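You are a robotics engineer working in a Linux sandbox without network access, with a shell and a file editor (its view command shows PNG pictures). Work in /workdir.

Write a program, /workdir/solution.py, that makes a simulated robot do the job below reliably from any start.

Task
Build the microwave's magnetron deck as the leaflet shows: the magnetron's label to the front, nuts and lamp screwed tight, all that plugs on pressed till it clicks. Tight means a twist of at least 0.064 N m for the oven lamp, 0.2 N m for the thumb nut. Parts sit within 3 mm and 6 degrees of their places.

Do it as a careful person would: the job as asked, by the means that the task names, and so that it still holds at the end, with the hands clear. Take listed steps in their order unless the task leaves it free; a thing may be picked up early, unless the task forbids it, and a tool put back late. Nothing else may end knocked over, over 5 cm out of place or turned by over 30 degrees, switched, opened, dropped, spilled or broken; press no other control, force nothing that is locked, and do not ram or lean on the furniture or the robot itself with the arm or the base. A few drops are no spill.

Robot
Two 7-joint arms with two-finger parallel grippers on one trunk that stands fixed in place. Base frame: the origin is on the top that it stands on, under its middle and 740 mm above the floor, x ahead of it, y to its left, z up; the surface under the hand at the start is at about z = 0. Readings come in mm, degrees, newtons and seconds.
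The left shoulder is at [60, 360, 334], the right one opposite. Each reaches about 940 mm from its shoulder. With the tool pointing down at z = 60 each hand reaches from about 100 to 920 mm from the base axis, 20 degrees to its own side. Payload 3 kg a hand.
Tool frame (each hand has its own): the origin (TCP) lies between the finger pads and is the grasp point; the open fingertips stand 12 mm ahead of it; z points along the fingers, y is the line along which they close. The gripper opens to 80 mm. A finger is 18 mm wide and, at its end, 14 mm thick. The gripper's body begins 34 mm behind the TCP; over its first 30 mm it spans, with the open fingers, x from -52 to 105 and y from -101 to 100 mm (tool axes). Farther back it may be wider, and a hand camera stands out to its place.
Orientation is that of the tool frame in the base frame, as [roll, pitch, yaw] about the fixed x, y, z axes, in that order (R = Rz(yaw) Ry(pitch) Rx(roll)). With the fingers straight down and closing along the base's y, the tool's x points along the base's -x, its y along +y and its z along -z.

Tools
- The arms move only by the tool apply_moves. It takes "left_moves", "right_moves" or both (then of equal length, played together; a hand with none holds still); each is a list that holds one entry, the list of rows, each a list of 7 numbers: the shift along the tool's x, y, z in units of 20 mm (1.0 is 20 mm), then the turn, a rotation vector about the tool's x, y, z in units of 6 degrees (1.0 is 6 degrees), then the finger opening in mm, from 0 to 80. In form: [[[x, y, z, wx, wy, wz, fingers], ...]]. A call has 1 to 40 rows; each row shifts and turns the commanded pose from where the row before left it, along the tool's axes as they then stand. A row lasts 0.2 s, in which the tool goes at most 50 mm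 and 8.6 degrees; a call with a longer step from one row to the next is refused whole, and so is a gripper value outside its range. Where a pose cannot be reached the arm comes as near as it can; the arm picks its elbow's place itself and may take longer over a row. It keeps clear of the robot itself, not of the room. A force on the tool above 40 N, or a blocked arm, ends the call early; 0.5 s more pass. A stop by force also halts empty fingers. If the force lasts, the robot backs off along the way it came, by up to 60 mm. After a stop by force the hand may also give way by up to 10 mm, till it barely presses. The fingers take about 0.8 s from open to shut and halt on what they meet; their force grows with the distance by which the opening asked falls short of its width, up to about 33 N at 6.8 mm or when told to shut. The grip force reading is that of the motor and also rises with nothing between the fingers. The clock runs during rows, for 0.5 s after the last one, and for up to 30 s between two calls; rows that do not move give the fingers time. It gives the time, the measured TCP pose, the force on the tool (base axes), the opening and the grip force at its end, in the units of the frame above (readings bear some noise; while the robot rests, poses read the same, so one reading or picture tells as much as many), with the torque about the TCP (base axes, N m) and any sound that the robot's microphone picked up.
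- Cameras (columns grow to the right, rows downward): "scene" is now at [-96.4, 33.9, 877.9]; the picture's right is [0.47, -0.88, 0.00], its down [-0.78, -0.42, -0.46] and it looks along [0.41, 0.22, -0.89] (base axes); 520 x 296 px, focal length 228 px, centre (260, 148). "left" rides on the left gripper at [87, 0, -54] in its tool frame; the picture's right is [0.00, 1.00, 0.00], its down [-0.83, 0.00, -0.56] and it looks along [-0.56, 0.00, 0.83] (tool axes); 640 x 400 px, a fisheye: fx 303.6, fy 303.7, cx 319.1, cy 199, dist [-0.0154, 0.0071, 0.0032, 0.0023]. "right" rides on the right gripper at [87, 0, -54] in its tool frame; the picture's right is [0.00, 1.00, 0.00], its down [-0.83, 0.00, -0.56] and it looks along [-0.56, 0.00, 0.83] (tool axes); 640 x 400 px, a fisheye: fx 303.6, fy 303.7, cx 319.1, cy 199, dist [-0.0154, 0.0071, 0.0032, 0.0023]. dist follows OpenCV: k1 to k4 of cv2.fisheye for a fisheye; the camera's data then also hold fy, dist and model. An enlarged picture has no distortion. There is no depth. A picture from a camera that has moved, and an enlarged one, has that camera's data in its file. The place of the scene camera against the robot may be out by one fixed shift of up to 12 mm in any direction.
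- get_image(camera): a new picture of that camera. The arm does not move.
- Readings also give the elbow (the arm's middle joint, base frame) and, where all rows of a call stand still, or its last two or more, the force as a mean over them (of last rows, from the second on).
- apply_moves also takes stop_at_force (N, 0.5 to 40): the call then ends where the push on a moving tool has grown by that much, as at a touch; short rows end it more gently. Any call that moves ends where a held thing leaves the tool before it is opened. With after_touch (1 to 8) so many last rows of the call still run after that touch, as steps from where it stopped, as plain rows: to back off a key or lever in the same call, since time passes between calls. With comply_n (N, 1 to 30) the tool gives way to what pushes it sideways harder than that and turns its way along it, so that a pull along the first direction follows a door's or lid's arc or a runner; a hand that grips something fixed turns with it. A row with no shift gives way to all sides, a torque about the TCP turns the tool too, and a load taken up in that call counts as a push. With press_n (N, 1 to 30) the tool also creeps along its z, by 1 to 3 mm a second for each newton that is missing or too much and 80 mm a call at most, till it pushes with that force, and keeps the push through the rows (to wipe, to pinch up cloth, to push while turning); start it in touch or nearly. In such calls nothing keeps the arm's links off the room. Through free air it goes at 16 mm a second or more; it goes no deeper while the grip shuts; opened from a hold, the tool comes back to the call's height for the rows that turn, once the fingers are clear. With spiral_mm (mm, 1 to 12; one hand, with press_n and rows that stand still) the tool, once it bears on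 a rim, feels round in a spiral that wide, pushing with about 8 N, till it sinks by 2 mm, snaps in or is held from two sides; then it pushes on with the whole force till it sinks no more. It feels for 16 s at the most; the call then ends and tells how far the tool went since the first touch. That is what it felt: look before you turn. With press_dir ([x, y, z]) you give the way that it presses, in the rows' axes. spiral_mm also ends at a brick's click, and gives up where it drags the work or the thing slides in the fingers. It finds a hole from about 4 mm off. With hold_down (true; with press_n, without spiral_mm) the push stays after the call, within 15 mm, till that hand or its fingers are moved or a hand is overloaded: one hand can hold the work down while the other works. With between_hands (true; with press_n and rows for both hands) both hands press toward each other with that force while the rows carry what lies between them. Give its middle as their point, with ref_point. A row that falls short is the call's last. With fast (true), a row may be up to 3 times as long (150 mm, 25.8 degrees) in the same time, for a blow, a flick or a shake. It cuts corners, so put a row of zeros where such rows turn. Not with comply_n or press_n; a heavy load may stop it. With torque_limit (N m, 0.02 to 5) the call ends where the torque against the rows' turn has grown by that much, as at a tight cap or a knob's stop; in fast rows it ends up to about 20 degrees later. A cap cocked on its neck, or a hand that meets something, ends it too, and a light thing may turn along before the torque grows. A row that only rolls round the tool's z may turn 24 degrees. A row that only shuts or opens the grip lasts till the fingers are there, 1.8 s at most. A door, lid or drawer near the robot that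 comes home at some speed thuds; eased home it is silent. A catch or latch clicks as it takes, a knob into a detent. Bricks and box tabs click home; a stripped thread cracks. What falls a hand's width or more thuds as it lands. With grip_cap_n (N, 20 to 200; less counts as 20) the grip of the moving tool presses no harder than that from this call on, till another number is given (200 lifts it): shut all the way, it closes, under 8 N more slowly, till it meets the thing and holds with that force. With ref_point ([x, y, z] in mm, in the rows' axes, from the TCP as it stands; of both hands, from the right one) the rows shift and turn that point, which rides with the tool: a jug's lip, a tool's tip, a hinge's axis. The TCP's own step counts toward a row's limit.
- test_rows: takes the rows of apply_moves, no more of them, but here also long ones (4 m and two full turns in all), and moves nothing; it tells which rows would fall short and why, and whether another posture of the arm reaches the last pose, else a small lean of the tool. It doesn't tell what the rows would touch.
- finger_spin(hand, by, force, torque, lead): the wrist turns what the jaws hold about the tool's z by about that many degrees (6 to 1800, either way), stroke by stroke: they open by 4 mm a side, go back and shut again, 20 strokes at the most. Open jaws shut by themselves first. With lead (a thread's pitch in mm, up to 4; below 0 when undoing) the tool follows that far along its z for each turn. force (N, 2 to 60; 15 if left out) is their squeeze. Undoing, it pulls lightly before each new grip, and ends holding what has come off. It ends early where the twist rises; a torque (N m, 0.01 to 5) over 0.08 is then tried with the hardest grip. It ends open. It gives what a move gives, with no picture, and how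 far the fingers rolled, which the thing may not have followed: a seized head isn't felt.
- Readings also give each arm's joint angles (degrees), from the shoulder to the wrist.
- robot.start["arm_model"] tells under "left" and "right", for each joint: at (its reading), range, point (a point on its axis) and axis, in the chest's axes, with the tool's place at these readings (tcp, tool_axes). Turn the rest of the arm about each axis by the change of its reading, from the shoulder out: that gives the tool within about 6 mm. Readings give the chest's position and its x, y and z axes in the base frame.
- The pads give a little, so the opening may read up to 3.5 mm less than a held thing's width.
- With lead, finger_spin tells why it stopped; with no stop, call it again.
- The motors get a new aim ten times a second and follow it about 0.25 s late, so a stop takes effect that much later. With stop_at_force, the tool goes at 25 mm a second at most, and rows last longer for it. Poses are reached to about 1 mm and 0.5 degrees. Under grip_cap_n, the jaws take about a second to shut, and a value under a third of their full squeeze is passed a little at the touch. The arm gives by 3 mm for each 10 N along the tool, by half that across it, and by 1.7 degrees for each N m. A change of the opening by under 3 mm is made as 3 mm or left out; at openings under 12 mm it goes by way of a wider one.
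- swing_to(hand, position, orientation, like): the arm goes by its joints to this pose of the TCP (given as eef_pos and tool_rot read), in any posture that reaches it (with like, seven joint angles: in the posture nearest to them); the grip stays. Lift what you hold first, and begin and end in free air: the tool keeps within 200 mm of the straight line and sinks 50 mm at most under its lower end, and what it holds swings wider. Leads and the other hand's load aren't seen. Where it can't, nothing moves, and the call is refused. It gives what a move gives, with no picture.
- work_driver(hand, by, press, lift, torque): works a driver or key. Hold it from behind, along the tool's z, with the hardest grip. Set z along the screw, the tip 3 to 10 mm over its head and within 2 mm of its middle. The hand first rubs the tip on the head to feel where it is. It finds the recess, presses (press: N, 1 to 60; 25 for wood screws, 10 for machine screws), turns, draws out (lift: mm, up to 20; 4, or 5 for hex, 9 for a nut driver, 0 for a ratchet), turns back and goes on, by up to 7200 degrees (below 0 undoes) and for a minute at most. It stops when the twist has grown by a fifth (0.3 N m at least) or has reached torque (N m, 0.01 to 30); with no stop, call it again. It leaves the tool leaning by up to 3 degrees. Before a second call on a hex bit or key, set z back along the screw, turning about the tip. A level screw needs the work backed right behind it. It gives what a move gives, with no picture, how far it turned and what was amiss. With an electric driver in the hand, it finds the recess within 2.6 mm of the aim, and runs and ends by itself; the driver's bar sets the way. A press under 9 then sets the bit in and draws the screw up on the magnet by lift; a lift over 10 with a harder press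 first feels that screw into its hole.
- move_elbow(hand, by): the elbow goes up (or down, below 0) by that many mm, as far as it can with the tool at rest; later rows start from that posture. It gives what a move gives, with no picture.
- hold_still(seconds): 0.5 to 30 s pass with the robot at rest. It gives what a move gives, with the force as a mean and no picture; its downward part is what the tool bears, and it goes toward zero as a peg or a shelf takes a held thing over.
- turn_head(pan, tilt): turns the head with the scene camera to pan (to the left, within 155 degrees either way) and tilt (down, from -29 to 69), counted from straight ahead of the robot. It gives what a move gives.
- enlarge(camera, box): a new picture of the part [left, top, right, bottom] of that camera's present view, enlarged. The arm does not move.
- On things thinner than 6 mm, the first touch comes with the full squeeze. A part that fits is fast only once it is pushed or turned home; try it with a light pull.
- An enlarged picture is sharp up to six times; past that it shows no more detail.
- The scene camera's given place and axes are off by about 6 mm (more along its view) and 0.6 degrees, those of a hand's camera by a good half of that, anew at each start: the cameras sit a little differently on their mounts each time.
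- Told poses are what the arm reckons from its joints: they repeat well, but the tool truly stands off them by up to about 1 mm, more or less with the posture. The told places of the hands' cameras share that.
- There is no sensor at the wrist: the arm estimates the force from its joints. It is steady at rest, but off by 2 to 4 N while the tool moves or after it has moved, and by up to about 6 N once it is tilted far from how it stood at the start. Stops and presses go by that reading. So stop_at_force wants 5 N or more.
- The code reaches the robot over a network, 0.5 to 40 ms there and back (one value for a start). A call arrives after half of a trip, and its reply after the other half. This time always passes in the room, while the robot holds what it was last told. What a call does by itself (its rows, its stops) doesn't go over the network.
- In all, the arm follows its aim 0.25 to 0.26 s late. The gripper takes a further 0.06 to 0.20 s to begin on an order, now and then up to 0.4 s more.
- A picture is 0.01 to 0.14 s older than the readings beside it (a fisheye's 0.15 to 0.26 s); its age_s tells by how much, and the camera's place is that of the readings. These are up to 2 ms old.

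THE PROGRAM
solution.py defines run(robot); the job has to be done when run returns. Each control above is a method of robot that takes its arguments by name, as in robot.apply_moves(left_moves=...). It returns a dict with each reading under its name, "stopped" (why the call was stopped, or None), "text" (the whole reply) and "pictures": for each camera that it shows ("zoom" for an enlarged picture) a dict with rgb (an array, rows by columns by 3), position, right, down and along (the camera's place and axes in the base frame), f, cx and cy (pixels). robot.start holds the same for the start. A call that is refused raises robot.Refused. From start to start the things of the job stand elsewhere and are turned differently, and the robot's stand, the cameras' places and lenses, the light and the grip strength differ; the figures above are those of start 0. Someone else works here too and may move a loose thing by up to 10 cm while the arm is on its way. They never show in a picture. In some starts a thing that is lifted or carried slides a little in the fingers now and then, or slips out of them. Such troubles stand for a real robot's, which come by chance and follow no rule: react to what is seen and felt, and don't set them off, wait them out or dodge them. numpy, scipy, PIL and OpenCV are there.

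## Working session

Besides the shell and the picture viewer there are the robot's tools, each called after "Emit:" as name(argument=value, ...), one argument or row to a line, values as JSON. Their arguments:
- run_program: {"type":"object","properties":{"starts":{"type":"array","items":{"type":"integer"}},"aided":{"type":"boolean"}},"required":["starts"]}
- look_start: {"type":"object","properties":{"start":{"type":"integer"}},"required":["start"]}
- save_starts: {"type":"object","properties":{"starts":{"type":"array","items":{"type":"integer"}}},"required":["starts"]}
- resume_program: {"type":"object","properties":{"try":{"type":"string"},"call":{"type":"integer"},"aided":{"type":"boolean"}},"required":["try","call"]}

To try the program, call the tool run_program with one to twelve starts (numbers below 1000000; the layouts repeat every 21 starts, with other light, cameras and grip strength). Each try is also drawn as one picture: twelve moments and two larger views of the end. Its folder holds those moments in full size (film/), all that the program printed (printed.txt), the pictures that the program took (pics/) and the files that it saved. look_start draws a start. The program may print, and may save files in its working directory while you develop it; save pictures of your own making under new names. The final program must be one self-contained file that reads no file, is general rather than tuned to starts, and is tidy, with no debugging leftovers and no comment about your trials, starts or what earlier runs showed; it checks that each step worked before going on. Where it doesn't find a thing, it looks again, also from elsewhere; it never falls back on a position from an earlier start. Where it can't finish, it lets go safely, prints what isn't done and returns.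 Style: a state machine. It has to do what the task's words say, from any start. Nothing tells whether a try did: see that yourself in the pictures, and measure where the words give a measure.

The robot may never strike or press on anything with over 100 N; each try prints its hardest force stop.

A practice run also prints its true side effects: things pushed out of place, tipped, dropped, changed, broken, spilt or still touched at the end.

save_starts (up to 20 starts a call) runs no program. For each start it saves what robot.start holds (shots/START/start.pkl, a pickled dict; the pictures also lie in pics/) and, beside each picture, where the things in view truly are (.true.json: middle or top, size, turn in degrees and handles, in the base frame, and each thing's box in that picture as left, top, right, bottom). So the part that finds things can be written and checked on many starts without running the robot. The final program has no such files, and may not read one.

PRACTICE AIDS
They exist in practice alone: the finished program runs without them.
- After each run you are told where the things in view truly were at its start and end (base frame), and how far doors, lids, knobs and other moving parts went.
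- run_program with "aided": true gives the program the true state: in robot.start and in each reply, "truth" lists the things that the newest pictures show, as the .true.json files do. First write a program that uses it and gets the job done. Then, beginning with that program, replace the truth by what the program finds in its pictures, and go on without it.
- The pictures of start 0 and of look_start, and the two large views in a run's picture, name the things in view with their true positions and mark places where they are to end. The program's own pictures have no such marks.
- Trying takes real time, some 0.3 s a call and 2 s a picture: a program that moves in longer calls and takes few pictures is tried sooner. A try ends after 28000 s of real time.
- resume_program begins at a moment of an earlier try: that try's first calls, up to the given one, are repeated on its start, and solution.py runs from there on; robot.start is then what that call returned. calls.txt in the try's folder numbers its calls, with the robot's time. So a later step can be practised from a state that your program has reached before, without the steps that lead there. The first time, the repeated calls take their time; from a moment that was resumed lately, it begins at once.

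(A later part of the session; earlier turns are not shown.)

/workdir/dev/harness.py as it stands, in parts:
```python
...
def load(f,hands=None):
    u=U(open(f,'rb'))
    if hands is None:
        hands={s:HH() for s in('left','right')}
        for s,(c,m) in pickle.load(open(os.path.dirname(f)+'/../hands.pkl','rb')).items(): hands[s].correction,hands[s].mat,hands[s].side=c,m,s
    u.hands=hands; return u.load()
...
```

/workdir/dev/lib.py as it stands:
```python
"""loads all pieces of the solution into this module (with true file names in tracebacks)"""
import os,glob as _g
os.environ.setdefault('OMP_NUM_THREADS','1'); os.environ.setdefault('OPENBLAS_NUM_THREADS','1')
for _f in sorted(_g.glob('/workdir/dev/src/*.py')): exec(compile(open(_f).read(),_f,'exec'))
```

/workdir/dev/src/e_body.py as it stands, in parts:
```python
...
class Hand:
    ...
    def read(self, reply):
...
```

Emit:
run_program(
  starts=[0,8,18,4,1,12,11,14,19],
  aided=true,
)

```text
start 0: the program ran to its end; ended at 791 s after 418 calls; force stops 0; side effects: none; picture: runs/025_start0/film.png
truly, at the start (base frame, mm): magnetron deck middle [280.0, 250.0, 30.0], turned -90.0 degrees; mesh gasket middle [455.0, 326.0, 19.0], turned -87.0 degrees; magnetron middle [211.0, 543.0, 65.0], turned -88.0 degrees; fan motor middle [304.0, -23.0, 27.0], turned -85.0 degrees; air duct middle [344.0, 691.0, 50.0], turned 165.0 degrees; capacitor middle [582.0, -137.0, 45.0], turned -12.0 degrees; rubber grommet middle [259.0, -274.0, 6.0], turned -171.0 degrees; thumb nut middle [264.0, -113.0, 16.0], turned -96.0 degrees; thumb nut middle [259.0, -169.0, 16.0], turned -96.0 degrees; thumb nut middle [324.0, -119.0, 16.0], turned -96.0 degrees; thumb nut middle [319.0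, -175.0, 16.0], turned -96.0 degrees; thermal cutout middle [484.0, 223.0, 10.0], turned 65.0 degrees; filter box lid middle [585.0, 523.0, 12.0], turned 38.0 degrees; blower wheel middle [233.0, 735.0, 14.0], turned 42.0 degrees; cartridge fuse middle [479.0, 65.0, 21.0], turned -90.0 degrees; power relay middle [484.0, 175.0, 19.0], turned -132.0 degrees
truly, at the end (base frame, mm): magnetron deck middle [314.0, 229.0, 30.0], turned -90.0 degrees; mesh gasket middle [315.0, 340.0, 38.0], turned -60.0 degrees; magnetron middle [315.0, 339.0, 73.0], turned -90.0 degrees; fan motor middle [304.0, -23.0, 27.0], turned -85.0 degrees; air duct middle [344.0, 691.0, 50.0], turned 165.0 degrees; capacitor middle [582.0, -137.0, 45.0], turned -12.0 degrees; rubber grommet middle [259.0, -274.0, 6.0], turned -171.0 degrees; thumb nut middle [264.0, -113.0, 16.0], turned -95.0 degrees; thumb nut middle [259.0, -168.0, 16.0], turned -95.0 degrees; thumb nut middle [390.0, 338.0, 51.0], turned 31.0 degrees; thumb nut middle [318.0, -174.0, 16.0], turned -95.0 degrees; thermal cutout middle [484.0, 223.0, 10.0], turned 65.0 degrees; filter box lid middle [585.0, 523.0, 12.0], turned 38.0 degrees; blower wheel middle [233.0, 735.0, 14.0], turned 42.0 degrees; cartridge fuse middle [479.0, 65.0, 21.0], turned -90.0 degrees; power relay middle [484.0, 175.0, 19.0], turned -132.0 degrees

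start 8: the program ran to its end; ended at 780 s after 437 calls; force stops 0; side effects: none; picture: runs/025_start8/film.png
truly, at the start (base frame, mm): magnetron deck middle [309.0, -40.0, 30.0], turned -90.0 degrees; mesh gasket middle [472.0, 26.0, 19.0], turned -88.0 degrees; magnetron middle [285.0, 288.0, 65.0], turned -89.0 degrees; fan motor middle [330.0, -343.0, 27.0], turned -94.0 degrees; air duct middle [454.0, 369.0, 50.0], turned -6.0 degrees; capacitor middle [544.0, -317.0, 45.0], turned 121.0 degrees; rubber grommet middle [426.0, -458.0, 6.0], turned 101.0 degrees; thumb nut middle [273.0, -418.0, 16.0], turned 10.0 degrees; thumb nut middle [293.0, -471.0, 16.0], turned -89.0 degrees; thumb nut middle [352.0, -415.0, 16.0], turned -89.0 degrees; thumb nut middle [340.0, -469.0, 16.0], turned -93.0 degrees; thermal cutout middle [139.0, 196.0, 10.0], turned 171.0 degrees; filter box lid middle [469.0, 101.0, 20.0], turned -88.0 degrees; blower wheel middle [99.0, -10.0, 14.0], turned -137.0 degrees; cartridge fuse middle [479.0, -235.0, 21.0], turned -90.0 degrees; power relay middle [536.0, -401.0, 14.0], turned -12.0 degrees
truly, at the end (base frame, mm): magnetron deck middle [309.0, -39.0, 30.0], turned -90.0 degrees; mesh gasket middle [472.0, 26.0, 19.0], turned -88.0 degrees; magnetron middle [285.0, 288.0, 65.0], turned -89.0 degrees; fan motor middle [310.0, -104.0, 50.0], turned -90.0 degrees; air duct middle [454.0, 369.0, 50.0], turned -6.0 degrees; capacitor middle [544.0, -317.0, 45.0], turned 121.0 degrees; rubber grommet middle [241.0, -105.0, 18.0], turned -169.0 degrees; thumb nut middle [241.0, -104.0, 34.0], turned 170.0 degrees; thumb nut middle [293.0, -471.0, 16.0], turned -89.0 degrees; thumb nut middle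 [352.0, -415.0, 16.0], turned -89.0 degrees; thumb nut middle [340.0, -469.0, 16.0], turned -93.0 degrees; thermal cutout middle [139.0, 196.0, 10.0], turned 171.0 degrees; filter box lid middle [469.0, 101.0, 20.0], turned -88.0 degrees; blower wheel middle [99.0, -10.0, 14.0], turned -137.0 degrees; cartridge fuse middle [479.0, -235.0, 21.0], turned -90.0 degrees; power relay middle [536.0, -401.0, 14.0], turned -12.0 degrees

start 18: the program ran to its end; ended at 821 s after 481 calls; force stops 1, the hardest at 40 N; side effects: none; picture: runs/025_start18/film.png
truly, at the start (base frame, mm): magnetron deck middle [284.0, 255.0, 30.0], turned -87.0 degrees; mesh gasket middle [448.0, 308.0, 19.0], turned -91.0 degrees; magnetron middle [208.0, 586.0, 65.0], turned -78.0 degrees; fan motor middle [310.0, -47.0, 27.0], turned -117.0 degrees; air duct middle [474.0, 628.0, 50.0], turned 28.0 degrees; capacitor middle [595.0, -86.0, 45.0], turned 177.0 degrees; rubber grommet middle [507.0, -167.0, 6.0], turned 40.0 degrees; thumb nut middle [302.0, -166.0, 16.0], turned -82.0 degrees; thumb nut middle [310.0, -222.0, 16.0], turned -82.0 degrees; thumb nut middle [361.0, -158.0, 16.0], turned -82.0 degrees; thumb nut middle [369.0, -213.0, 16.0], turned -82.0 degrees; thermal cutout middle [488.0, 537.0, 18.0], turned -98.0 degrees; filter box lid middle [450.0, 383.0, 20.0], turned -91.0 degrees; blower wheel middle [156.0, 736.0, 14.0], turned -32.0 degrees; cartridge fuse middle [479.0, 65.0, 21.0], turned -90.0 degrees; power relay middle [423.0, -205.0, 14.0], turned -19.0 degrees
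truly, at the end (base frame, mm): magnetron deck middle [312.0, 226.0, 30.0], turned -89.0 degrees; mesh gasket middle [448.0, 308.0, 19.0], turned -91.0 degrees; magnetron middle [208.0, 586.0, 65.0], turned -78.0 degrees; fan motor middle [314.0, 161.0, 51.0], turned -89.0 degrees; air duct middle [474.0, 628.0, 50.0], turned 28.0 degrees; capacitor middle [595.0, -86.0, 45.0], turned 177.0 degrees; rubber grommet middle [382.0, 163.0, 18.0], turned 100.0 degrees; thumb nut middle [310.0, -222.0, 16.0], turned -82.0 degrees; thumb nut middle [382.0, 162.0, 34.0], turned -85.0 degrees; thumb nut middle [369.0, -213.0, 16.0], turned -82.0 degrees; thermal cutout middle [488.0, 537.0, 18.0], turned -98.0 degrees; filter box lid middle [450.0, 383.0, 20.0], turned -91.0 degrees; blower wheel middle [156.0, 736.0, 14.0], turned -32.0 degrees; cartridge fuse middle [479.0, 65.0, 21.0], turned -90.0 degrees; power relay middle [423.0, -205.0, 14.0], turned -19.0 degrees; terminal boot middle [519.0, -15.0, 16.0], turned -178.0 degrees

start 4: the program ran to its end; ended at 787 s after 496 calls; force stops 0; side effects: none; picture: runs/025_start4/film.png
truly, at the start (base frame, mm): magnetron deck middle [292.0, 135.0, 30.0], turned -91.0 degrees; mesh gasket middle [478.0, 270.0, 19.0], turned -90.0 degrees; magnetron middle [330.0, 452.0, 65.0], turned -105.0 degrees; fan motor middle [316.0, -138.0, 27.0], turned -89.0 degrees; air duct middle [532.0, 591.0, 50.0], turned -57.0 degrees; capacitor middle [398.0, -349.0, 45.0], turned -47.0 degrees; thumb nut middle [315.0, -210.0, 16.0], turned -92.0 degrees; thumb nut middle [313.0, -266.0, 16.0], turned -92.0 degrees; thumb nut middle [364.0, -205.0, 16.0], turned 11.0 degrees; thumb nut middle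 [373.0, -268.0, 16.0], turned -92.0 degrees; thermal cutout middle [465.0, 80.0, 10.0], turned -113.0 degrees; filter box lid middle [238.0, 583.0, 12.0], turned 180.0 degrees; blower wheel middle [42.0, 531.0, 14.0], turned 22.0 degrees; cartridge fuse middle [464.0, -48.0, 21.0], turned -92.0 degrees; power relay middle [652.0, -196.0, 14.0], turned -3.0 degrees; terminal boot middle [124.0, -92.0, 10.0], turned 96.0 degrees
truly, at the end (base frame, mm): magnetron deck middle [328.0, 112.0, 30.0], turned -91.0 degrees; mesh gasket middle [478.0, 270.0, 19.0], turned -90.0 degrees; magnetron middle [330.0, 452.0, 65.0], turned -105.0 degrees; fan motor middle [316.0, -138.0, 27.0], turned -89.0 degrees; air duct middle [532.0, 591.0, 50.0], turned -57.0 degrees; capacitor middle [385.0, -54.0, 57.0], turned -90.0 degrees; thumb nut middle [315.0, -210.0, 16.0], turned -92.0 degrees; thumb nut middle [364.0, -205.0, 16.0], turned 11.0 degrees; thumb nut middle [373.0, -268.0, 16.0], turned -92.0 degrees; thermal cutout middle [465.0, 80.0, 10.0], turned -113.0 degrees; filter box lid middle [238.0, 583.0, 12.0], turned 180.0 degrees; blower wheel middle [42.0, 531.0, 14.0], turned 22.0 degrees; cartridge fuse middle [464.0, -48.0, 21.0], turned -92.0 degrees; power relay middle [321.0, -53.0, 36.0], turned -90.0 degrees; terminal boot middle [385.0, -54.0, 102.0], turned 90.0 degrees; oven lamp middle [281.0, 303.0, 43.0], turned -135.0 degrees

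start 1: the program ran to its end; ended at 682 s after 405 calls; force stops 0; side effects: none; picture: runs/025_start1/film.png
truly, at the start (base frame, mm): magnetron deck middle [310.0, 58.0, 30.0], turned -94.0 degrees; mesh gasket middle [478.0, 170.0, 19.0], turned -90.0 degrees; magnetron middle [237.0, 381.0, 54.0], turned 84.0 degrees; fan motor middle [321.0, -233.0, 27.0], turned -89.0 degrees; air duct middle [376.0, 514.0, 50.0], turned -159.0 degrees; capacitor middle [572.0, -273.0, 45.0], turned -161.0 degrees; thumb nut middle [259.0, -324.0, 16.0], turned -94.0 degrees; thumb nut middle [236.0, -378.0, 16.0], turned -124.0 degrees; thumb nut middle [318.0, -328.0, 16.0], turned -94.0 degrees; thumb nut middle [314.0, -384.0, 16.0], turned -94.0 degrees; thermal cutout middle [556.0, 458.0, 10.0], turned -16.0 degrees; filter box lid middle [478.0, 245.0, 20.0], turned -90.0 degrees; cartridge fuse middle [479.0, -135.0, 21.0], turned -90.0 degrees; power relay middle [491.0, -185.0, 22.0], turned 37.0 degrees; terminal boot middle [472.0, 24.0, 10.0], turned 83.0 degrees; oven lamp middle [461.0, 345.0, 20.0], turned -62.0 degrees
truly, at the end (base frame, mm): magnetron deck middle [310.0, 58.0, 30.0], turned -94.0 degrees; mesh gasket middle [318.0, 168.0, 38.0], turned -89.0 degrees; magnetron middle [319.0, 167.0, 73.0], turned -95.0 degrees; fan motor middle [321.0, -233.0, 27.0], turned -89.0 degrees; air duct middle [376.0, 514.0, 50.0], turned -159.0 degrees; capacitor middle [572.0, -273.0, 45.0], turned -161.0 degrees; thumb nut middle [259.0, -324.0, 16.0], turned -94.0 degrees; thumb nut middle [236.0, -378.0, 16.0], turned -124.0 degrees; thumb nut middle [393.0, 162.0, 50.0], turned -60.0 degrees; thermal cutout middle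 [556.0, 458.0, 10.0], turned -16.0 degrees; filter box lid middle [478.0, 245.0, 20.0], turned -90.0 degrees; cartridge fuse middle [479.0, -135.0, 21.0], turned -90.0 degrees; power relay middle [491.0, -185.0, 22.0], turned 37.0 degrees; terminal boot middle [472.0, 24.0, 10.0], turned 83.0 degrees; oven lamp middle [463.0, 346.0, 20.0], turned 12.0 degrees

start 12: the program ran to its end; ended at 866 s after 483 calls; force stops 0; side effects: none; picture: runs/025_start12/film.png
truly, at the start (base frame, mm): magnetron deck middle [313.0, 150.0, 30.0], turned -90.0 degrees; mesh gasket middle [478.0, 270.0, 19.0], turned -90.0 degrees; magnetron middle [301.0, 487.0, 65.0], turned -108.0 degrees; fan motor middle [336.0, -126.0, 27.0], turned -90.0 degrees; air duct middle [499.0, 581.0, 50.0], turned 2.0 degrees; capacitor middle [603.0, -187.0, 45.0], turned 160.0 degrees; thumb nut middle [334.0, -227.0, 16.0], turned -134.0 degrees; thumb nut middle [298.0, -279.0, 16.0], turned 149.0 degrees; thumb nut middle [388.0, -271.0, 16.0], turned -120.0 degrees; thumb nut middle [361.0, -319.0, 16.0], turned -120.0 degrees; filter box lid middle [460.0, 138.0, 12.0], turned -178.0 degrees; blower wheel middle [237.0, 624.0, 14.0], turned -100.0 degrees; cartridge fuse middle [479.0, -35.0, 21.0], turned -90.0 degrees; power relay middle [174.0, -111.0, 14.0], turned -77.0 degrees; terminal boot middle [427.0, -62.0, 10.0], turned -107.0 degrees; oven lamp middle [478.0, 470.0, 35.0], turned -90.0 degrees
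truly, at the end (base frame, mm): magnetron deck middle [313.0, 150.0, 30.0], turned -90.0 degrees; mesh gasket middle [314.0, 260.0, 38.0], turned -60.0 degrees; magnetron middle [313.0, 259.0, 73.0], turned -90.0 degrees; fan motor middle [336.0, -126.0, 27.0], turned -90.0 degrees; air duct middle [499.0, 581.0, 50.0], turned 2.0 degrees; capacitor middle [603.0, -187.0, 45.0], turned 160.0 degrees; thumb nut middle [334.0, -227.0, 16.0], turned -134.0 degrees; thumb nut middle [298.0, -279.0, 16.0], turned 149.0 degrees; thumb nut middle [388.0, -271.0, 16.0], turned -120.0 degrees; thumb nut middle [361.0, -319.0, 16.0], turned -120.0 degrees; filter box lid middle [460.0, 138.0, 12.0], turned -178.0 degrees; blower wheel middle [237.0, 624.0, 14.0], turned -100.0 degrees; cartridge fuse middle [479.0, -35.0, 21.0], turned -90.0 degrees; power relay middle [174.0, -111.0, 14.0], turned -77.0 degrees; terminal boot middle [427.0, -62.0, 10.0], turned -107.0 degrees; oven lamp middle [263.0, 340.0, 43.0], turned 30.0 degrees

start 11: the program ran to its end; ended at 449 s after 283 calls; force stops 0; side effects: none; picture: runs/025_start11/film.png
truly, at the start (base frame, mm): magnetron deck middle [269.0, 69.0, 30.0], turned -95.0 degrees; mesh gasket middle [478.0, 170.0, 19.0], turned -90.0 degrees; magnetron middle [319.0, 363.0, 65.0], turned -84.0 degrees; fan motor middle [308.0, -224.0, 27.0], turned -103.0 degrees; air duct middle [411.0, 541.0, 50.0], turned 95.0 degrees; capacitor middle [458.0, -410.0, 16.0], turned 169.0 degrees; thumb nut middle [313.0, -399.0, 16.0], turned -157.0 degrees; thumb nut middle [384.0, -342.0, 16.0], turned -101.0 degrees; thumb nut middle [373.0, -396.0, 16.0], turned -101.0 degrees; thermal cutout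 middle [646.0, 333.0, 10.0], turned -48.0 degrees; filter box lid middle [478.0, 245.0, 20.0], turned -90.0 degrees; cartridge fuse middle [472.0, -154.0, 21.0], turned -91.0 degrees; power relay middle [558.0, -283.0, 14.0], turned -85.0 degrees; terminal boot middle [483.0, 11.0, 10.0], turned 119.0 degrees; oven lamp middle [478.0, 370.0, 35.0], turned -90.0 degrees; parts board middle [478.0, 270.0, 11.0], turned -90.0 degrees
truly, at the end (base frame, mm): magnetron deck middle [303.0, 43.0, 30.0], turned -95.0 degrees; mesh gasket middle [478.0, 170.0, 19.0], turned -90.0 degrees; magnetron middle [319.0, 363.0, 65.0], turned -84.0 degrees; fan motor middle [308.0, -224.0, 27.0], turned -103.0 degrees; air duct middle [411.0, 541.0, 50.0], turned 95.0 degrees; capacitor middle [348.0, -126.0, 57.0], turned -94.0 degrees; thumb nut middle [313.0, -399.0, 16.0], turned -157.0 degrees; thermal cutout middle [646.0, 333.0, 10.0], turned -48.0 degrees; filter box lid middle [478.0, 245.0, 20.0], turned -90.0 degrees; cartridge fuse middle [222.0, -117.0, 25.0], turned -95.0 degrees; power relay middle [283.0, -121.0, 36.0], turned 85.0 degrees; terminal boot middle [348.0, -126.0, 102.0], turned 86.0 degrees; oven lamp middle [478.0, 370.0, 35.0], turned -90.0 degrees

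start 14: the program ran to its end; ended at 480 s after 285 calls; force stops 0; side effects: none; picture: runs/025_start14/film.png
truly, at the start (base frame, mm): magnetron deck middle [269.0, 99.0, 30.0], turned -88.0 degrees; mesh gasket middle [428.0, 220.0, 19.0], turned -90.0 degrees; magnetron middle [264.0, 408.0, 65.0], turned -93.0 degrees; fan motor middle [273.0, -163.0, 27.0], turned -91.0 degrees; air duct middle [400.0, 529.0, 50.0], turned 174.0 degrees; capacitor middle [502.0, -202.0, 45.0], turned -128.0 degrees; thumb nut middle [253.0, -290.0, 16.0], turned -63.0 degrees; thumb nut middle [279.0, -340.0, 16.0], turned -63.0 degrees; thumb nut middle [307.0, -263.0, 16.0], turned -63.0 degrees; thumb nut middle [326.0, -333.0, 16.0], turned -102.0 degrees; thermal cutout middle [413.0, 329.0, 18.0], turned 160.0 degrees; filter box lid middle [518.0, 427.0, 12.0], turned -157.0 degrees; blower wheel middle [27.0, 222.0, 14.0], turned -110.0 degrees; cartridge fuse middle [429.0, -85.0, 21.0], turned -90.0 degrees; power relay middle [115.0, -6.0, 14.0], turned 36.0 degrees; terminal boot middle [406.0, -338.0, 10.0], turned 45.0 degrees
truly, at the end (base frame, mm): magnetron deck middle [284.0, 85.0, 30.0], turned -89.0 degrees; mesh gasket middle [428.0, 220.0, 19.0], turned -90.0 degrees; magnetron middle [264.0, 408.0, 65.0], turned -93.0 degrees; fan motor middle [273.0, -163.0, 27.0], turned -91.0 degrees; air duct middle [400.0, 529.0, 50.0], turned 174.0 degrees; capacitor middle [347.0, -78.0, 57.0], turned -88.0 degrees; thumb nut middle [253.0, -290.0, 16.0], turned -63.0 degrees; thumb nut middle [279.0, -340.0, 16.0], turned -63.0 degrees; thumb nut middle [307.0, -263.0, 16.0], turned -63.0 degrees; thumb nut middle [326.0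, -333.0, 16.0], turned -102.0 degrees; thermal cutout middle [413.0, 329.0, 18.0], turned 160.0 degrees; filter box lid middle [518.0, 427.0, 12.0], turned -157.0 degrees; blower wheel middle [27.0, 222.0, 14.0], turned -110.0 degrees; cartridge fuse middle [429.0, -85.0, 21.0], turned -90.0 degrees; power relay middle [283.0, -80.0, 36.0], turned 91.0 degrees; terminal boot middle [347.0, -78.0, 102.0], turned 92.0 degrees

start 19: the program ran to its end; ended at 402 s after 254 calls; force stops 0; side effects: none; picture: runs/025_start19/film.png
truly, at the start (base frame, mm): magnetron deck middle [313.0, -50.0, 30.0], turned -90.0 degrees; mesh gasket middle [478.0, 70.0, 19.0], turned -90.0 degrees; magnetron middle [271.0, 288.0, 64.0], turned 149.0 degrees; fan motor middle [318.0, -334.0, 27.0], turned -85.0 degrees; air duct middle [510.0, 385.0, 50.0], turned -21.0 degrees; capacitor middle [568.0, -518.0, 45.0], turned -177.0 degrees; thumb nut middle [318.0, -409.0, 16.0], turned -90.0 degrees; thumb nut middle [318.0, -465.0, 16.0], turned -90.0 degrees; thumb nut middle [378.0, -408.0, 16.0], turned -90.0 degrees; thumb nut middle [378.0, -464.0, 16.0], turned -90.0 degrees; thermal cutout middle [404.0, 242.0, 10.0], turned 52.0 degrees; filter box lid middle [578.0, 255.0, 12.0], turned -92.0 degrees; blower wheel middle [155.0, 5.0, 14.0], turned 18.0 degrees; cartridge fuse middle [479.0, -235.0, 21.0], turned -90.0 degrees; power relay middle [444.0, -141.0, 22.0], turned 44.0 degrees; terminal boot middle [368.0, -604.0, 10.0], turned 138.0 degrees
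truly, at the end (base frame, mm): magnetron deck middle [313.0, -50.0, 30.0], turned -90.0 degrees; mesh gasket middle [478.0, 70.0, 19.0], turned -90.0 degrees; magnetron middle [271.0, 288.0, 64.0], turned 149.0 degrees; fan motor middle [318.0, -334.0, 27.0], turned -85.0 degrees; air duct middle [510.0, 385.0, 50.0], turned -21.0 degrees; capacitor middle [374.0, -215.0, 57.0], turned -90.0 degrees; thumb nut middle [318.0, -409.0, 16.0], turned -90.0 degrees; thumb nut middle [318.0, -465.0, 16.0], turned -90.0 degrees; thumb nut middle [378.0, -408.0, 16.0], turned -90.0 degrees; thumb nut middle [378.0, -464.0, 16.0], turned -90.0 degrees; thermal cutout middle [404.0, 242.0, 10.0], turned 52.0 degrees; filter box lid middle [578.0, 255.0, 12.0], turned -92.0 degrees; blower wheel middle [155.0, 5.0, 14.0], turned 18.0 degrees; cartridge fuse middle [479.0, -235.0, 21.0], turned -90.0 degrees; power relay middle [337.0, -198.0, 32.0], turned 90.0 degrees; terminal boot middle [374.0, -215.0, 102.0], turned -89.0 degrees
```

```bash
cat /tmp/sweep0.txt; cd /workdir/dev; cat > sb.sh <<'EOF'
#!/bin/bash
# sb.sh RUN: setbacks, repeats and ends
for d in /workdir/runs/$1; do echo "== $(basename $d) $(sed 's/ *\[v[0-9]*\]//g' $d/log.txt | awk '/^insert/{n[$2]++} /^set_down/{v[$2]++} /^roll/{r[$2]++} END{for(i=0;i<18;i++){ if(n[i]>1) printf "ins%dx%d ",i,n[i]; if(v[i]) printf "via%dx%d ",i,v[i]; if(r[i]>1) printf "roll%dx%d ",i,r[i]}}')$(grep '^end' $d/log.txt)"
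sed 's/ *\[v[0-9]*\]//g' $d/log.txt | awk '/^[a-z_]+ -?[0-9]+ /{st=$1" "$2} /SETBACK|Not done|Error|File "/{print " "st": "$0}' | sed 's/SETBACK //; s/the //g' | cut -c1-${2:-100} | uniq -c | sed 's/^ *1 //; s/^ *\([0-9]\)/ \1x/'; done
EOF
chmod +x sb.sh; ./sb.sh '025_*'; cd ../runs; for d in 025_*; do echo $d; sed 's/ *\[v[0-9]*\]//g' $d/log.txt | grep -oE "EXP.*|sway.*" | sed 's/EXP //; s/0\.\([0-9][0-9]\):/\1:/g' | cut -c1-130; done
```

```text
0 2 10:v 13:v 213s
0 3 10:v 398s
0 5 4:RR 13:v 280s
0 6 15:v 17:v 171s
0 7 1:NNN 10:v 13:v 191s
0 9 13:RR 195s
== 025_start0 end t=790.90 real 1223 cpu 103
== 025_start1 ins1x2 end t=681.80 real 1036 cpu 73
== 025_start11 ins1x2 end t=449.20 real 763 cpu 79
== 025_start12 via2x1 end t=866.10 real 1302 cpu 183
 study 2: there is no free way for arm
 plan 2: there is no way to bring cutout to its seat
 study 2: there is no free way for arm
 plan 2: there is no way to bring cutout to its seat
== 025_start14 end t=480.20 real 803 cpu 115
 8x  plan 3: there is no way to bring fuse to its seat
 report 3: Not done: fuse
== 025_start18 end t=820.80 real 1259 cpu 96
 pick 3: fingers missed nut
== 025_start19 ins1x2 via2x1 end t=402.20 real 658 cpu 65
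 carry 2: right hand would fall short: row 4 (row 4: arm would meet robot's body; short by 11.0 mm a
 carry 2: right hand would fall short: row 4 (row 4: arm would meet robot's body; short by 8.0 mm an
 2x  carry 2: right hand would fall short: row 5 (row 5: arm would meet robot's body; short by 9.0 mm an
 2x  carry 2: right hand would fall short: row 5 (row 5: arm would meet robot's body; short by 8.0 mm an
 carry 2: right hand would fall short: row 5 (row 5: arm would meet robot's body; short by 9.0 mm an
 report 2: Not done: relay, fuse
== 025_start4 ins0x2 via0x1 end t=786.90 real 1110 cpu 123
== 025_start8 end t=780.10 real 1213 cpu 89
025_start0
sway 3.5 left lean 18 (4.0, 6.0) open 39.5 way 2 z 17.6
loose 08:- 08:4 12:- 12:9 16:- 16:- 20:- 20:- z56 y-174
rolled z51 y-119
wipe 1.5 8/1 9/4 8/5 7/6 7/6 z51 y-119
wipe 3 8/1 10/3 8/6 10/7 10/7 z51 y-119
first 16:- 16:- 20:- 20:- z51 y-155
tight 12:- 16:- 20:- 20:- 25:- 25:- 30:- 30:- 40:- 40:- 60:- 60:- z51 y89
fast 20:- 20:- 25:- 25:- 30:- 30:- 40:- 40:- z51 y25
wipe 3 12/-1 12/4 11/9 8/9 8/7 z51 y23
slide g20 0.0/1 0.0/4 0.1/10 0.2/14 2.0/14 2.4/16 4.3/14
025_start1
sway 3.0 left lean 18 (4.0, 6.0) open 39.5 way 2 z 17.6
loose 08:4 08:5 12:18 12:11 16:- 16:- 20:- 20:- z56 y-83
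rolled z50 y-45
wipe 1.5 4/-2 4/2 4/2 5/2 5/2 z50 y-45
wipe 3 5/1 5/4 5/4 6/2 5/2 z50 y-45
first 16:7 16:6 20:7 20:8 z50 y-45
tight 12:8 16:11 20:- 20:6 25:- 25:6 30:5 30:5 40:- 40:6 60:- 60:- z50 y-54
fast 20:4 20:4 25:- 25:5 30:4 30:4 40:6 40:4 z50 y-60
wipe 3 11/-1 11/6 11/5 10/3 12/5 z50 y-60
slide g20 0.0/3 0.1/6 0.3/11 1.2/12 2.3/12 3.7/13
025_start11
025_start12
sway 6.6 left lean 68 (4.0, 6.0) open 39 way 2 z 37.7
loose 08:7 08:9 12:- 12:5 16:- 16:- 20:- 20:17 z51 y-23
rolled z43 y34
wipe 1.5 4/-0 3/2 3/1 3/2 3/1 z43 y34
wipe 3 6/-1 6/2 6/5 7/5 7/5 z43 y33
first 16:7 16:11 20:6 20:7 z43 y30
tight 12:7 16:3 20:6 20:4 25:7 25:11 30:12 30:8 40:7 40:8 60:- 60:- z43 y30
fast 20:4 20:4 25:8 25:7 30:9 30:9 40:10 40:- z43 y30
wipe 3 6/-2 6/2 6/4 5/5 6/5 z43 y30
slide g19 0.0/5 0.0/14 0.1/18 0.4/26 1.4/27 2.3/27 4.3/25
025_start14
025_start18
sway 1.8 right lean 0 (4.0, 6.0) open 39.5 way 2 z 15.0
loose 08:- 08:- 12:4 12:- 16:- 16:- 20:- 20:6 z40 y-146
rolled z35 y110
wipe 1.5 4/-2 3/1 4/2 5/2 5/3 z35 y118
wipe 3 4/1 4/4 4/5 4/5 3/6 z35 y120
first 16:- 16:10 20:9 20:- z35 y106
tight 12:11 16:- 20:- 20:- 25:- 25:- 30:- 30:- 40:- 40:- 60:- 60:- z35 y-6
fast 20:- 20:- 25:- 25:- 30:6 30:- 40:- 40:- z34 y-84
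wipe 3 7/-2 5/3 6/5 6/5 4/5 z34 y-84
slide g19 0.0/2 0.0/6 0.0/8 0.5/10 1.4/11 2.4/12 2.9/16
025_start19
025_start4
sway 1.5 right lean 0 (4.0, 6.0) open 39 way 2 z 39.0
loose 08:10 08:4 12:7 12:5 16:3 16:10 20:- 20:17 None
rolled None
wipe 1.5 1/0 2/2 3/3 3/3 3/3 None
wipe 3 2/-1 3/2 3/3 3/4 3/4 None
first 16:15 16:6 20:6 20:4 None
tight 12:9 16:7 20:4 20:6 25:6 25:7 30:7 30:6 40:9 40:7 60:- 60:- None
fast 20:4 20:4 25:- 25:4 30:- 30:- 40:- 40:4 None
wipe 3 5/-1 4/3 5/1 3/3 4/4 None
slide g18 0.0/2 0.0/4 0.0/9 0.0/11 0.0/14 0.0/16 0.0/18
025_start8
sway 2.0 left lean 0 (4.0, 6.0) open 39.5 way 2 z 15.0
loose 08:4 08:4 12:- 12:10 16:- 16:- 20:- 20:- z40 y142
rolled z35 y-148
wipe 1.5 6/0 8/2 7/3 7/3 8/4 z34 y-152
wipe 3 8/1 7/2 7/6 8/8 8/7 z34 y-162
first 16:- 16:12 20:- 20:11 z34 y-175
tight 12:9 16:14 20:13 20:14 25:6 25:- 30:- 30:- 40:17 40:- 60:- 60:- z34 y171
fast 20:4 20:4 25:4 25:- 30:- 30:- 40:- 40:- z34 y170
wipe 3 8/2 10/5 10/5 10/5 9/4 z34 y170
slide g18 0.0/2 0.0/5 0.1/10 0.7/12 2.4/12 2.9/12 2.8/16
```

```bash
cat /tmp/sweep0.txt | tail -n +7; cd /workdir/dev; for k in 0 8; do grep -oE "\[v[0-9]+\] +EXP [a-z]+" ../runs/025_start$k/log.txt | tr -s ' \n' ' '; echo; done; python - <<'EOF'
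from lib import *
from harness import load
import re
from PIL import Image
ims=[]
for k in (0,8):
    ns=re.findall(r'\[v(\d+)\] +EXP (?:rolled|first|tight|fast)',open(f'/workdir/runs/025_start{k}/log.txt').read())
    ims.append(np.hstack([cv2.resize(load(f'/workdir/runs/025_start{k}/v/{n}.pkl')[0].rgb[110:530,110:530],(330,330),interpolation=cv2.INTER_AREA) for n in ns]))
Image.fromarray(np.vstack(ims)).save('/tmp/m.png')
EOF
```

```text
0 15 16:v 159s
0 16 0:RR 10:v 238s
[v47] EXP loose [v48] EXP rolled [v49] EXP wipe [v50] EXP wipe [v51] EXP first [v52] EXP tight [v53] EXP fast [v54] EXP wipe 
[v53] EXP loose [v54] EXP rolled [v55] EXP wipe [v56] EXP wipe [v57] EXP first [v58] EXP tight [v59] EXP fast [v60] EXP wipe 
```

View /tmp/m.png

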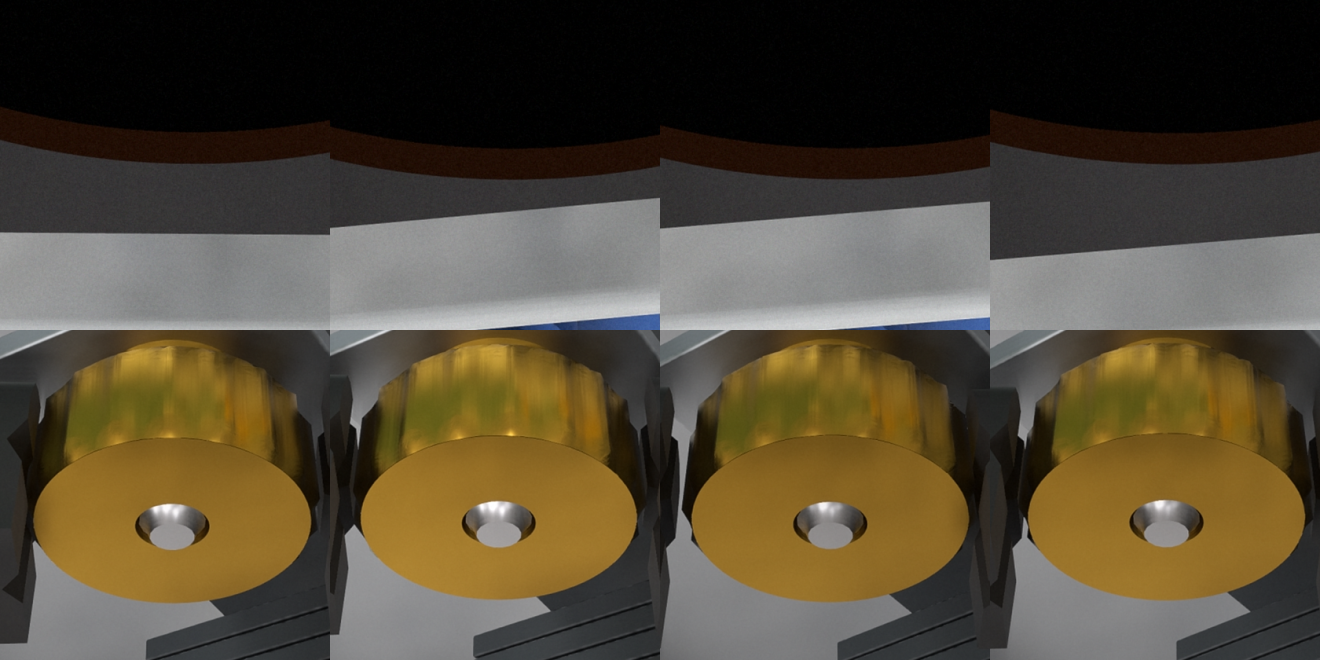

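```bash
cd /workdir; cat solution.py; ls dev dev/src; wc dev/src/*.py; cat /tmp/sweep0.txt; ps aux | grep -c sweep
```

```text
import sys,os; sys.path.insert(0,'/workdir/dev')
import harness,exp4
from lib import *
ORD={0:[2,3,6],8:[0,1,4,7],18:[0,1,4,8],4:[13,17,15,16],1:[2,3,6],12:[2,3,10,17],11:[15,16,13,14],14:[15,16,13,14],19:[15,16,13,14]}
def run(robot):
    k=int(os.getcwd().split('start')[-1])
    def patch(j): j.steps=[j.steps[i] for i in ORD[k]]; exp4.patch(j)
    harness.drive(robot, patch=patch)
dev:
__pycache__
a_geom_old.py
all.sh
c_fit_old.py
calib.pkl
calib2.pkl
ck.py
colours.pkl
data.py
deck.pkl
deck2.pkl
deck3.pkl
ed.py
ex.py
exp1.py
exp2.py
exp3.py
exp4.py
fake.py
fit_deck.py
fit_fing.py
fit_parts.py
fits.pkl
harness.py
kin.py
lg.sh
lib.py
meas.py
models.py
mont.py
mup.py
parts.pkl
pfit.py
refit.py
rp.py
sb.sh
src
src_v1
src_v2
src_v3
sv.py
sweep.py
t1.py
t2.py
t3.py
t4.py
t5.py
tcol.py
tdet.py
times.py
tmap.py
tplan.py
tpull.py
tstroke.py
world0.pkl
world1.pkl
world2.pkl
world3.pkl
world4.pkl
world5.pkl
world6.pkl
world7.pkl
world8.pkl
world9.pkl

dev/src:
a_geom.py
b_shapes.py
c_fit.py
c_search.py
d_arm.py
e_body.py
f_plan.py
g_steps.py
h_job.py
   264   1336  11636 dev/src/a_geom.py
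   206   1647  12155 dev/src/b_shapes.py
   212   1201  10559 dev/src/c_fit.py
   275   1882  15418 dev/src/c_search.py
   275   1988  15865 dev/src/d_arm.py
   279   1491  13393 dev/src/e_body.py
   265   1848  14380 dev/src/f_plan.py
    42    238   1900 dev/src/g_steps.py
   636   3665  32911 dev/src/h_job.py
  2454  15296 128217 total
0 2 10:v 13:v 213s
0 3 10:v 398s
0 5 4:RR 13:v 280s
0 6 15:v 17:v 171s
0 7 1:NNN 10:v 13:v 191s
0 9 13:RR 195s
0 15 16:v 159s
0 16 0:RR 10:v 238s
0 17 10:v 200s
2
```

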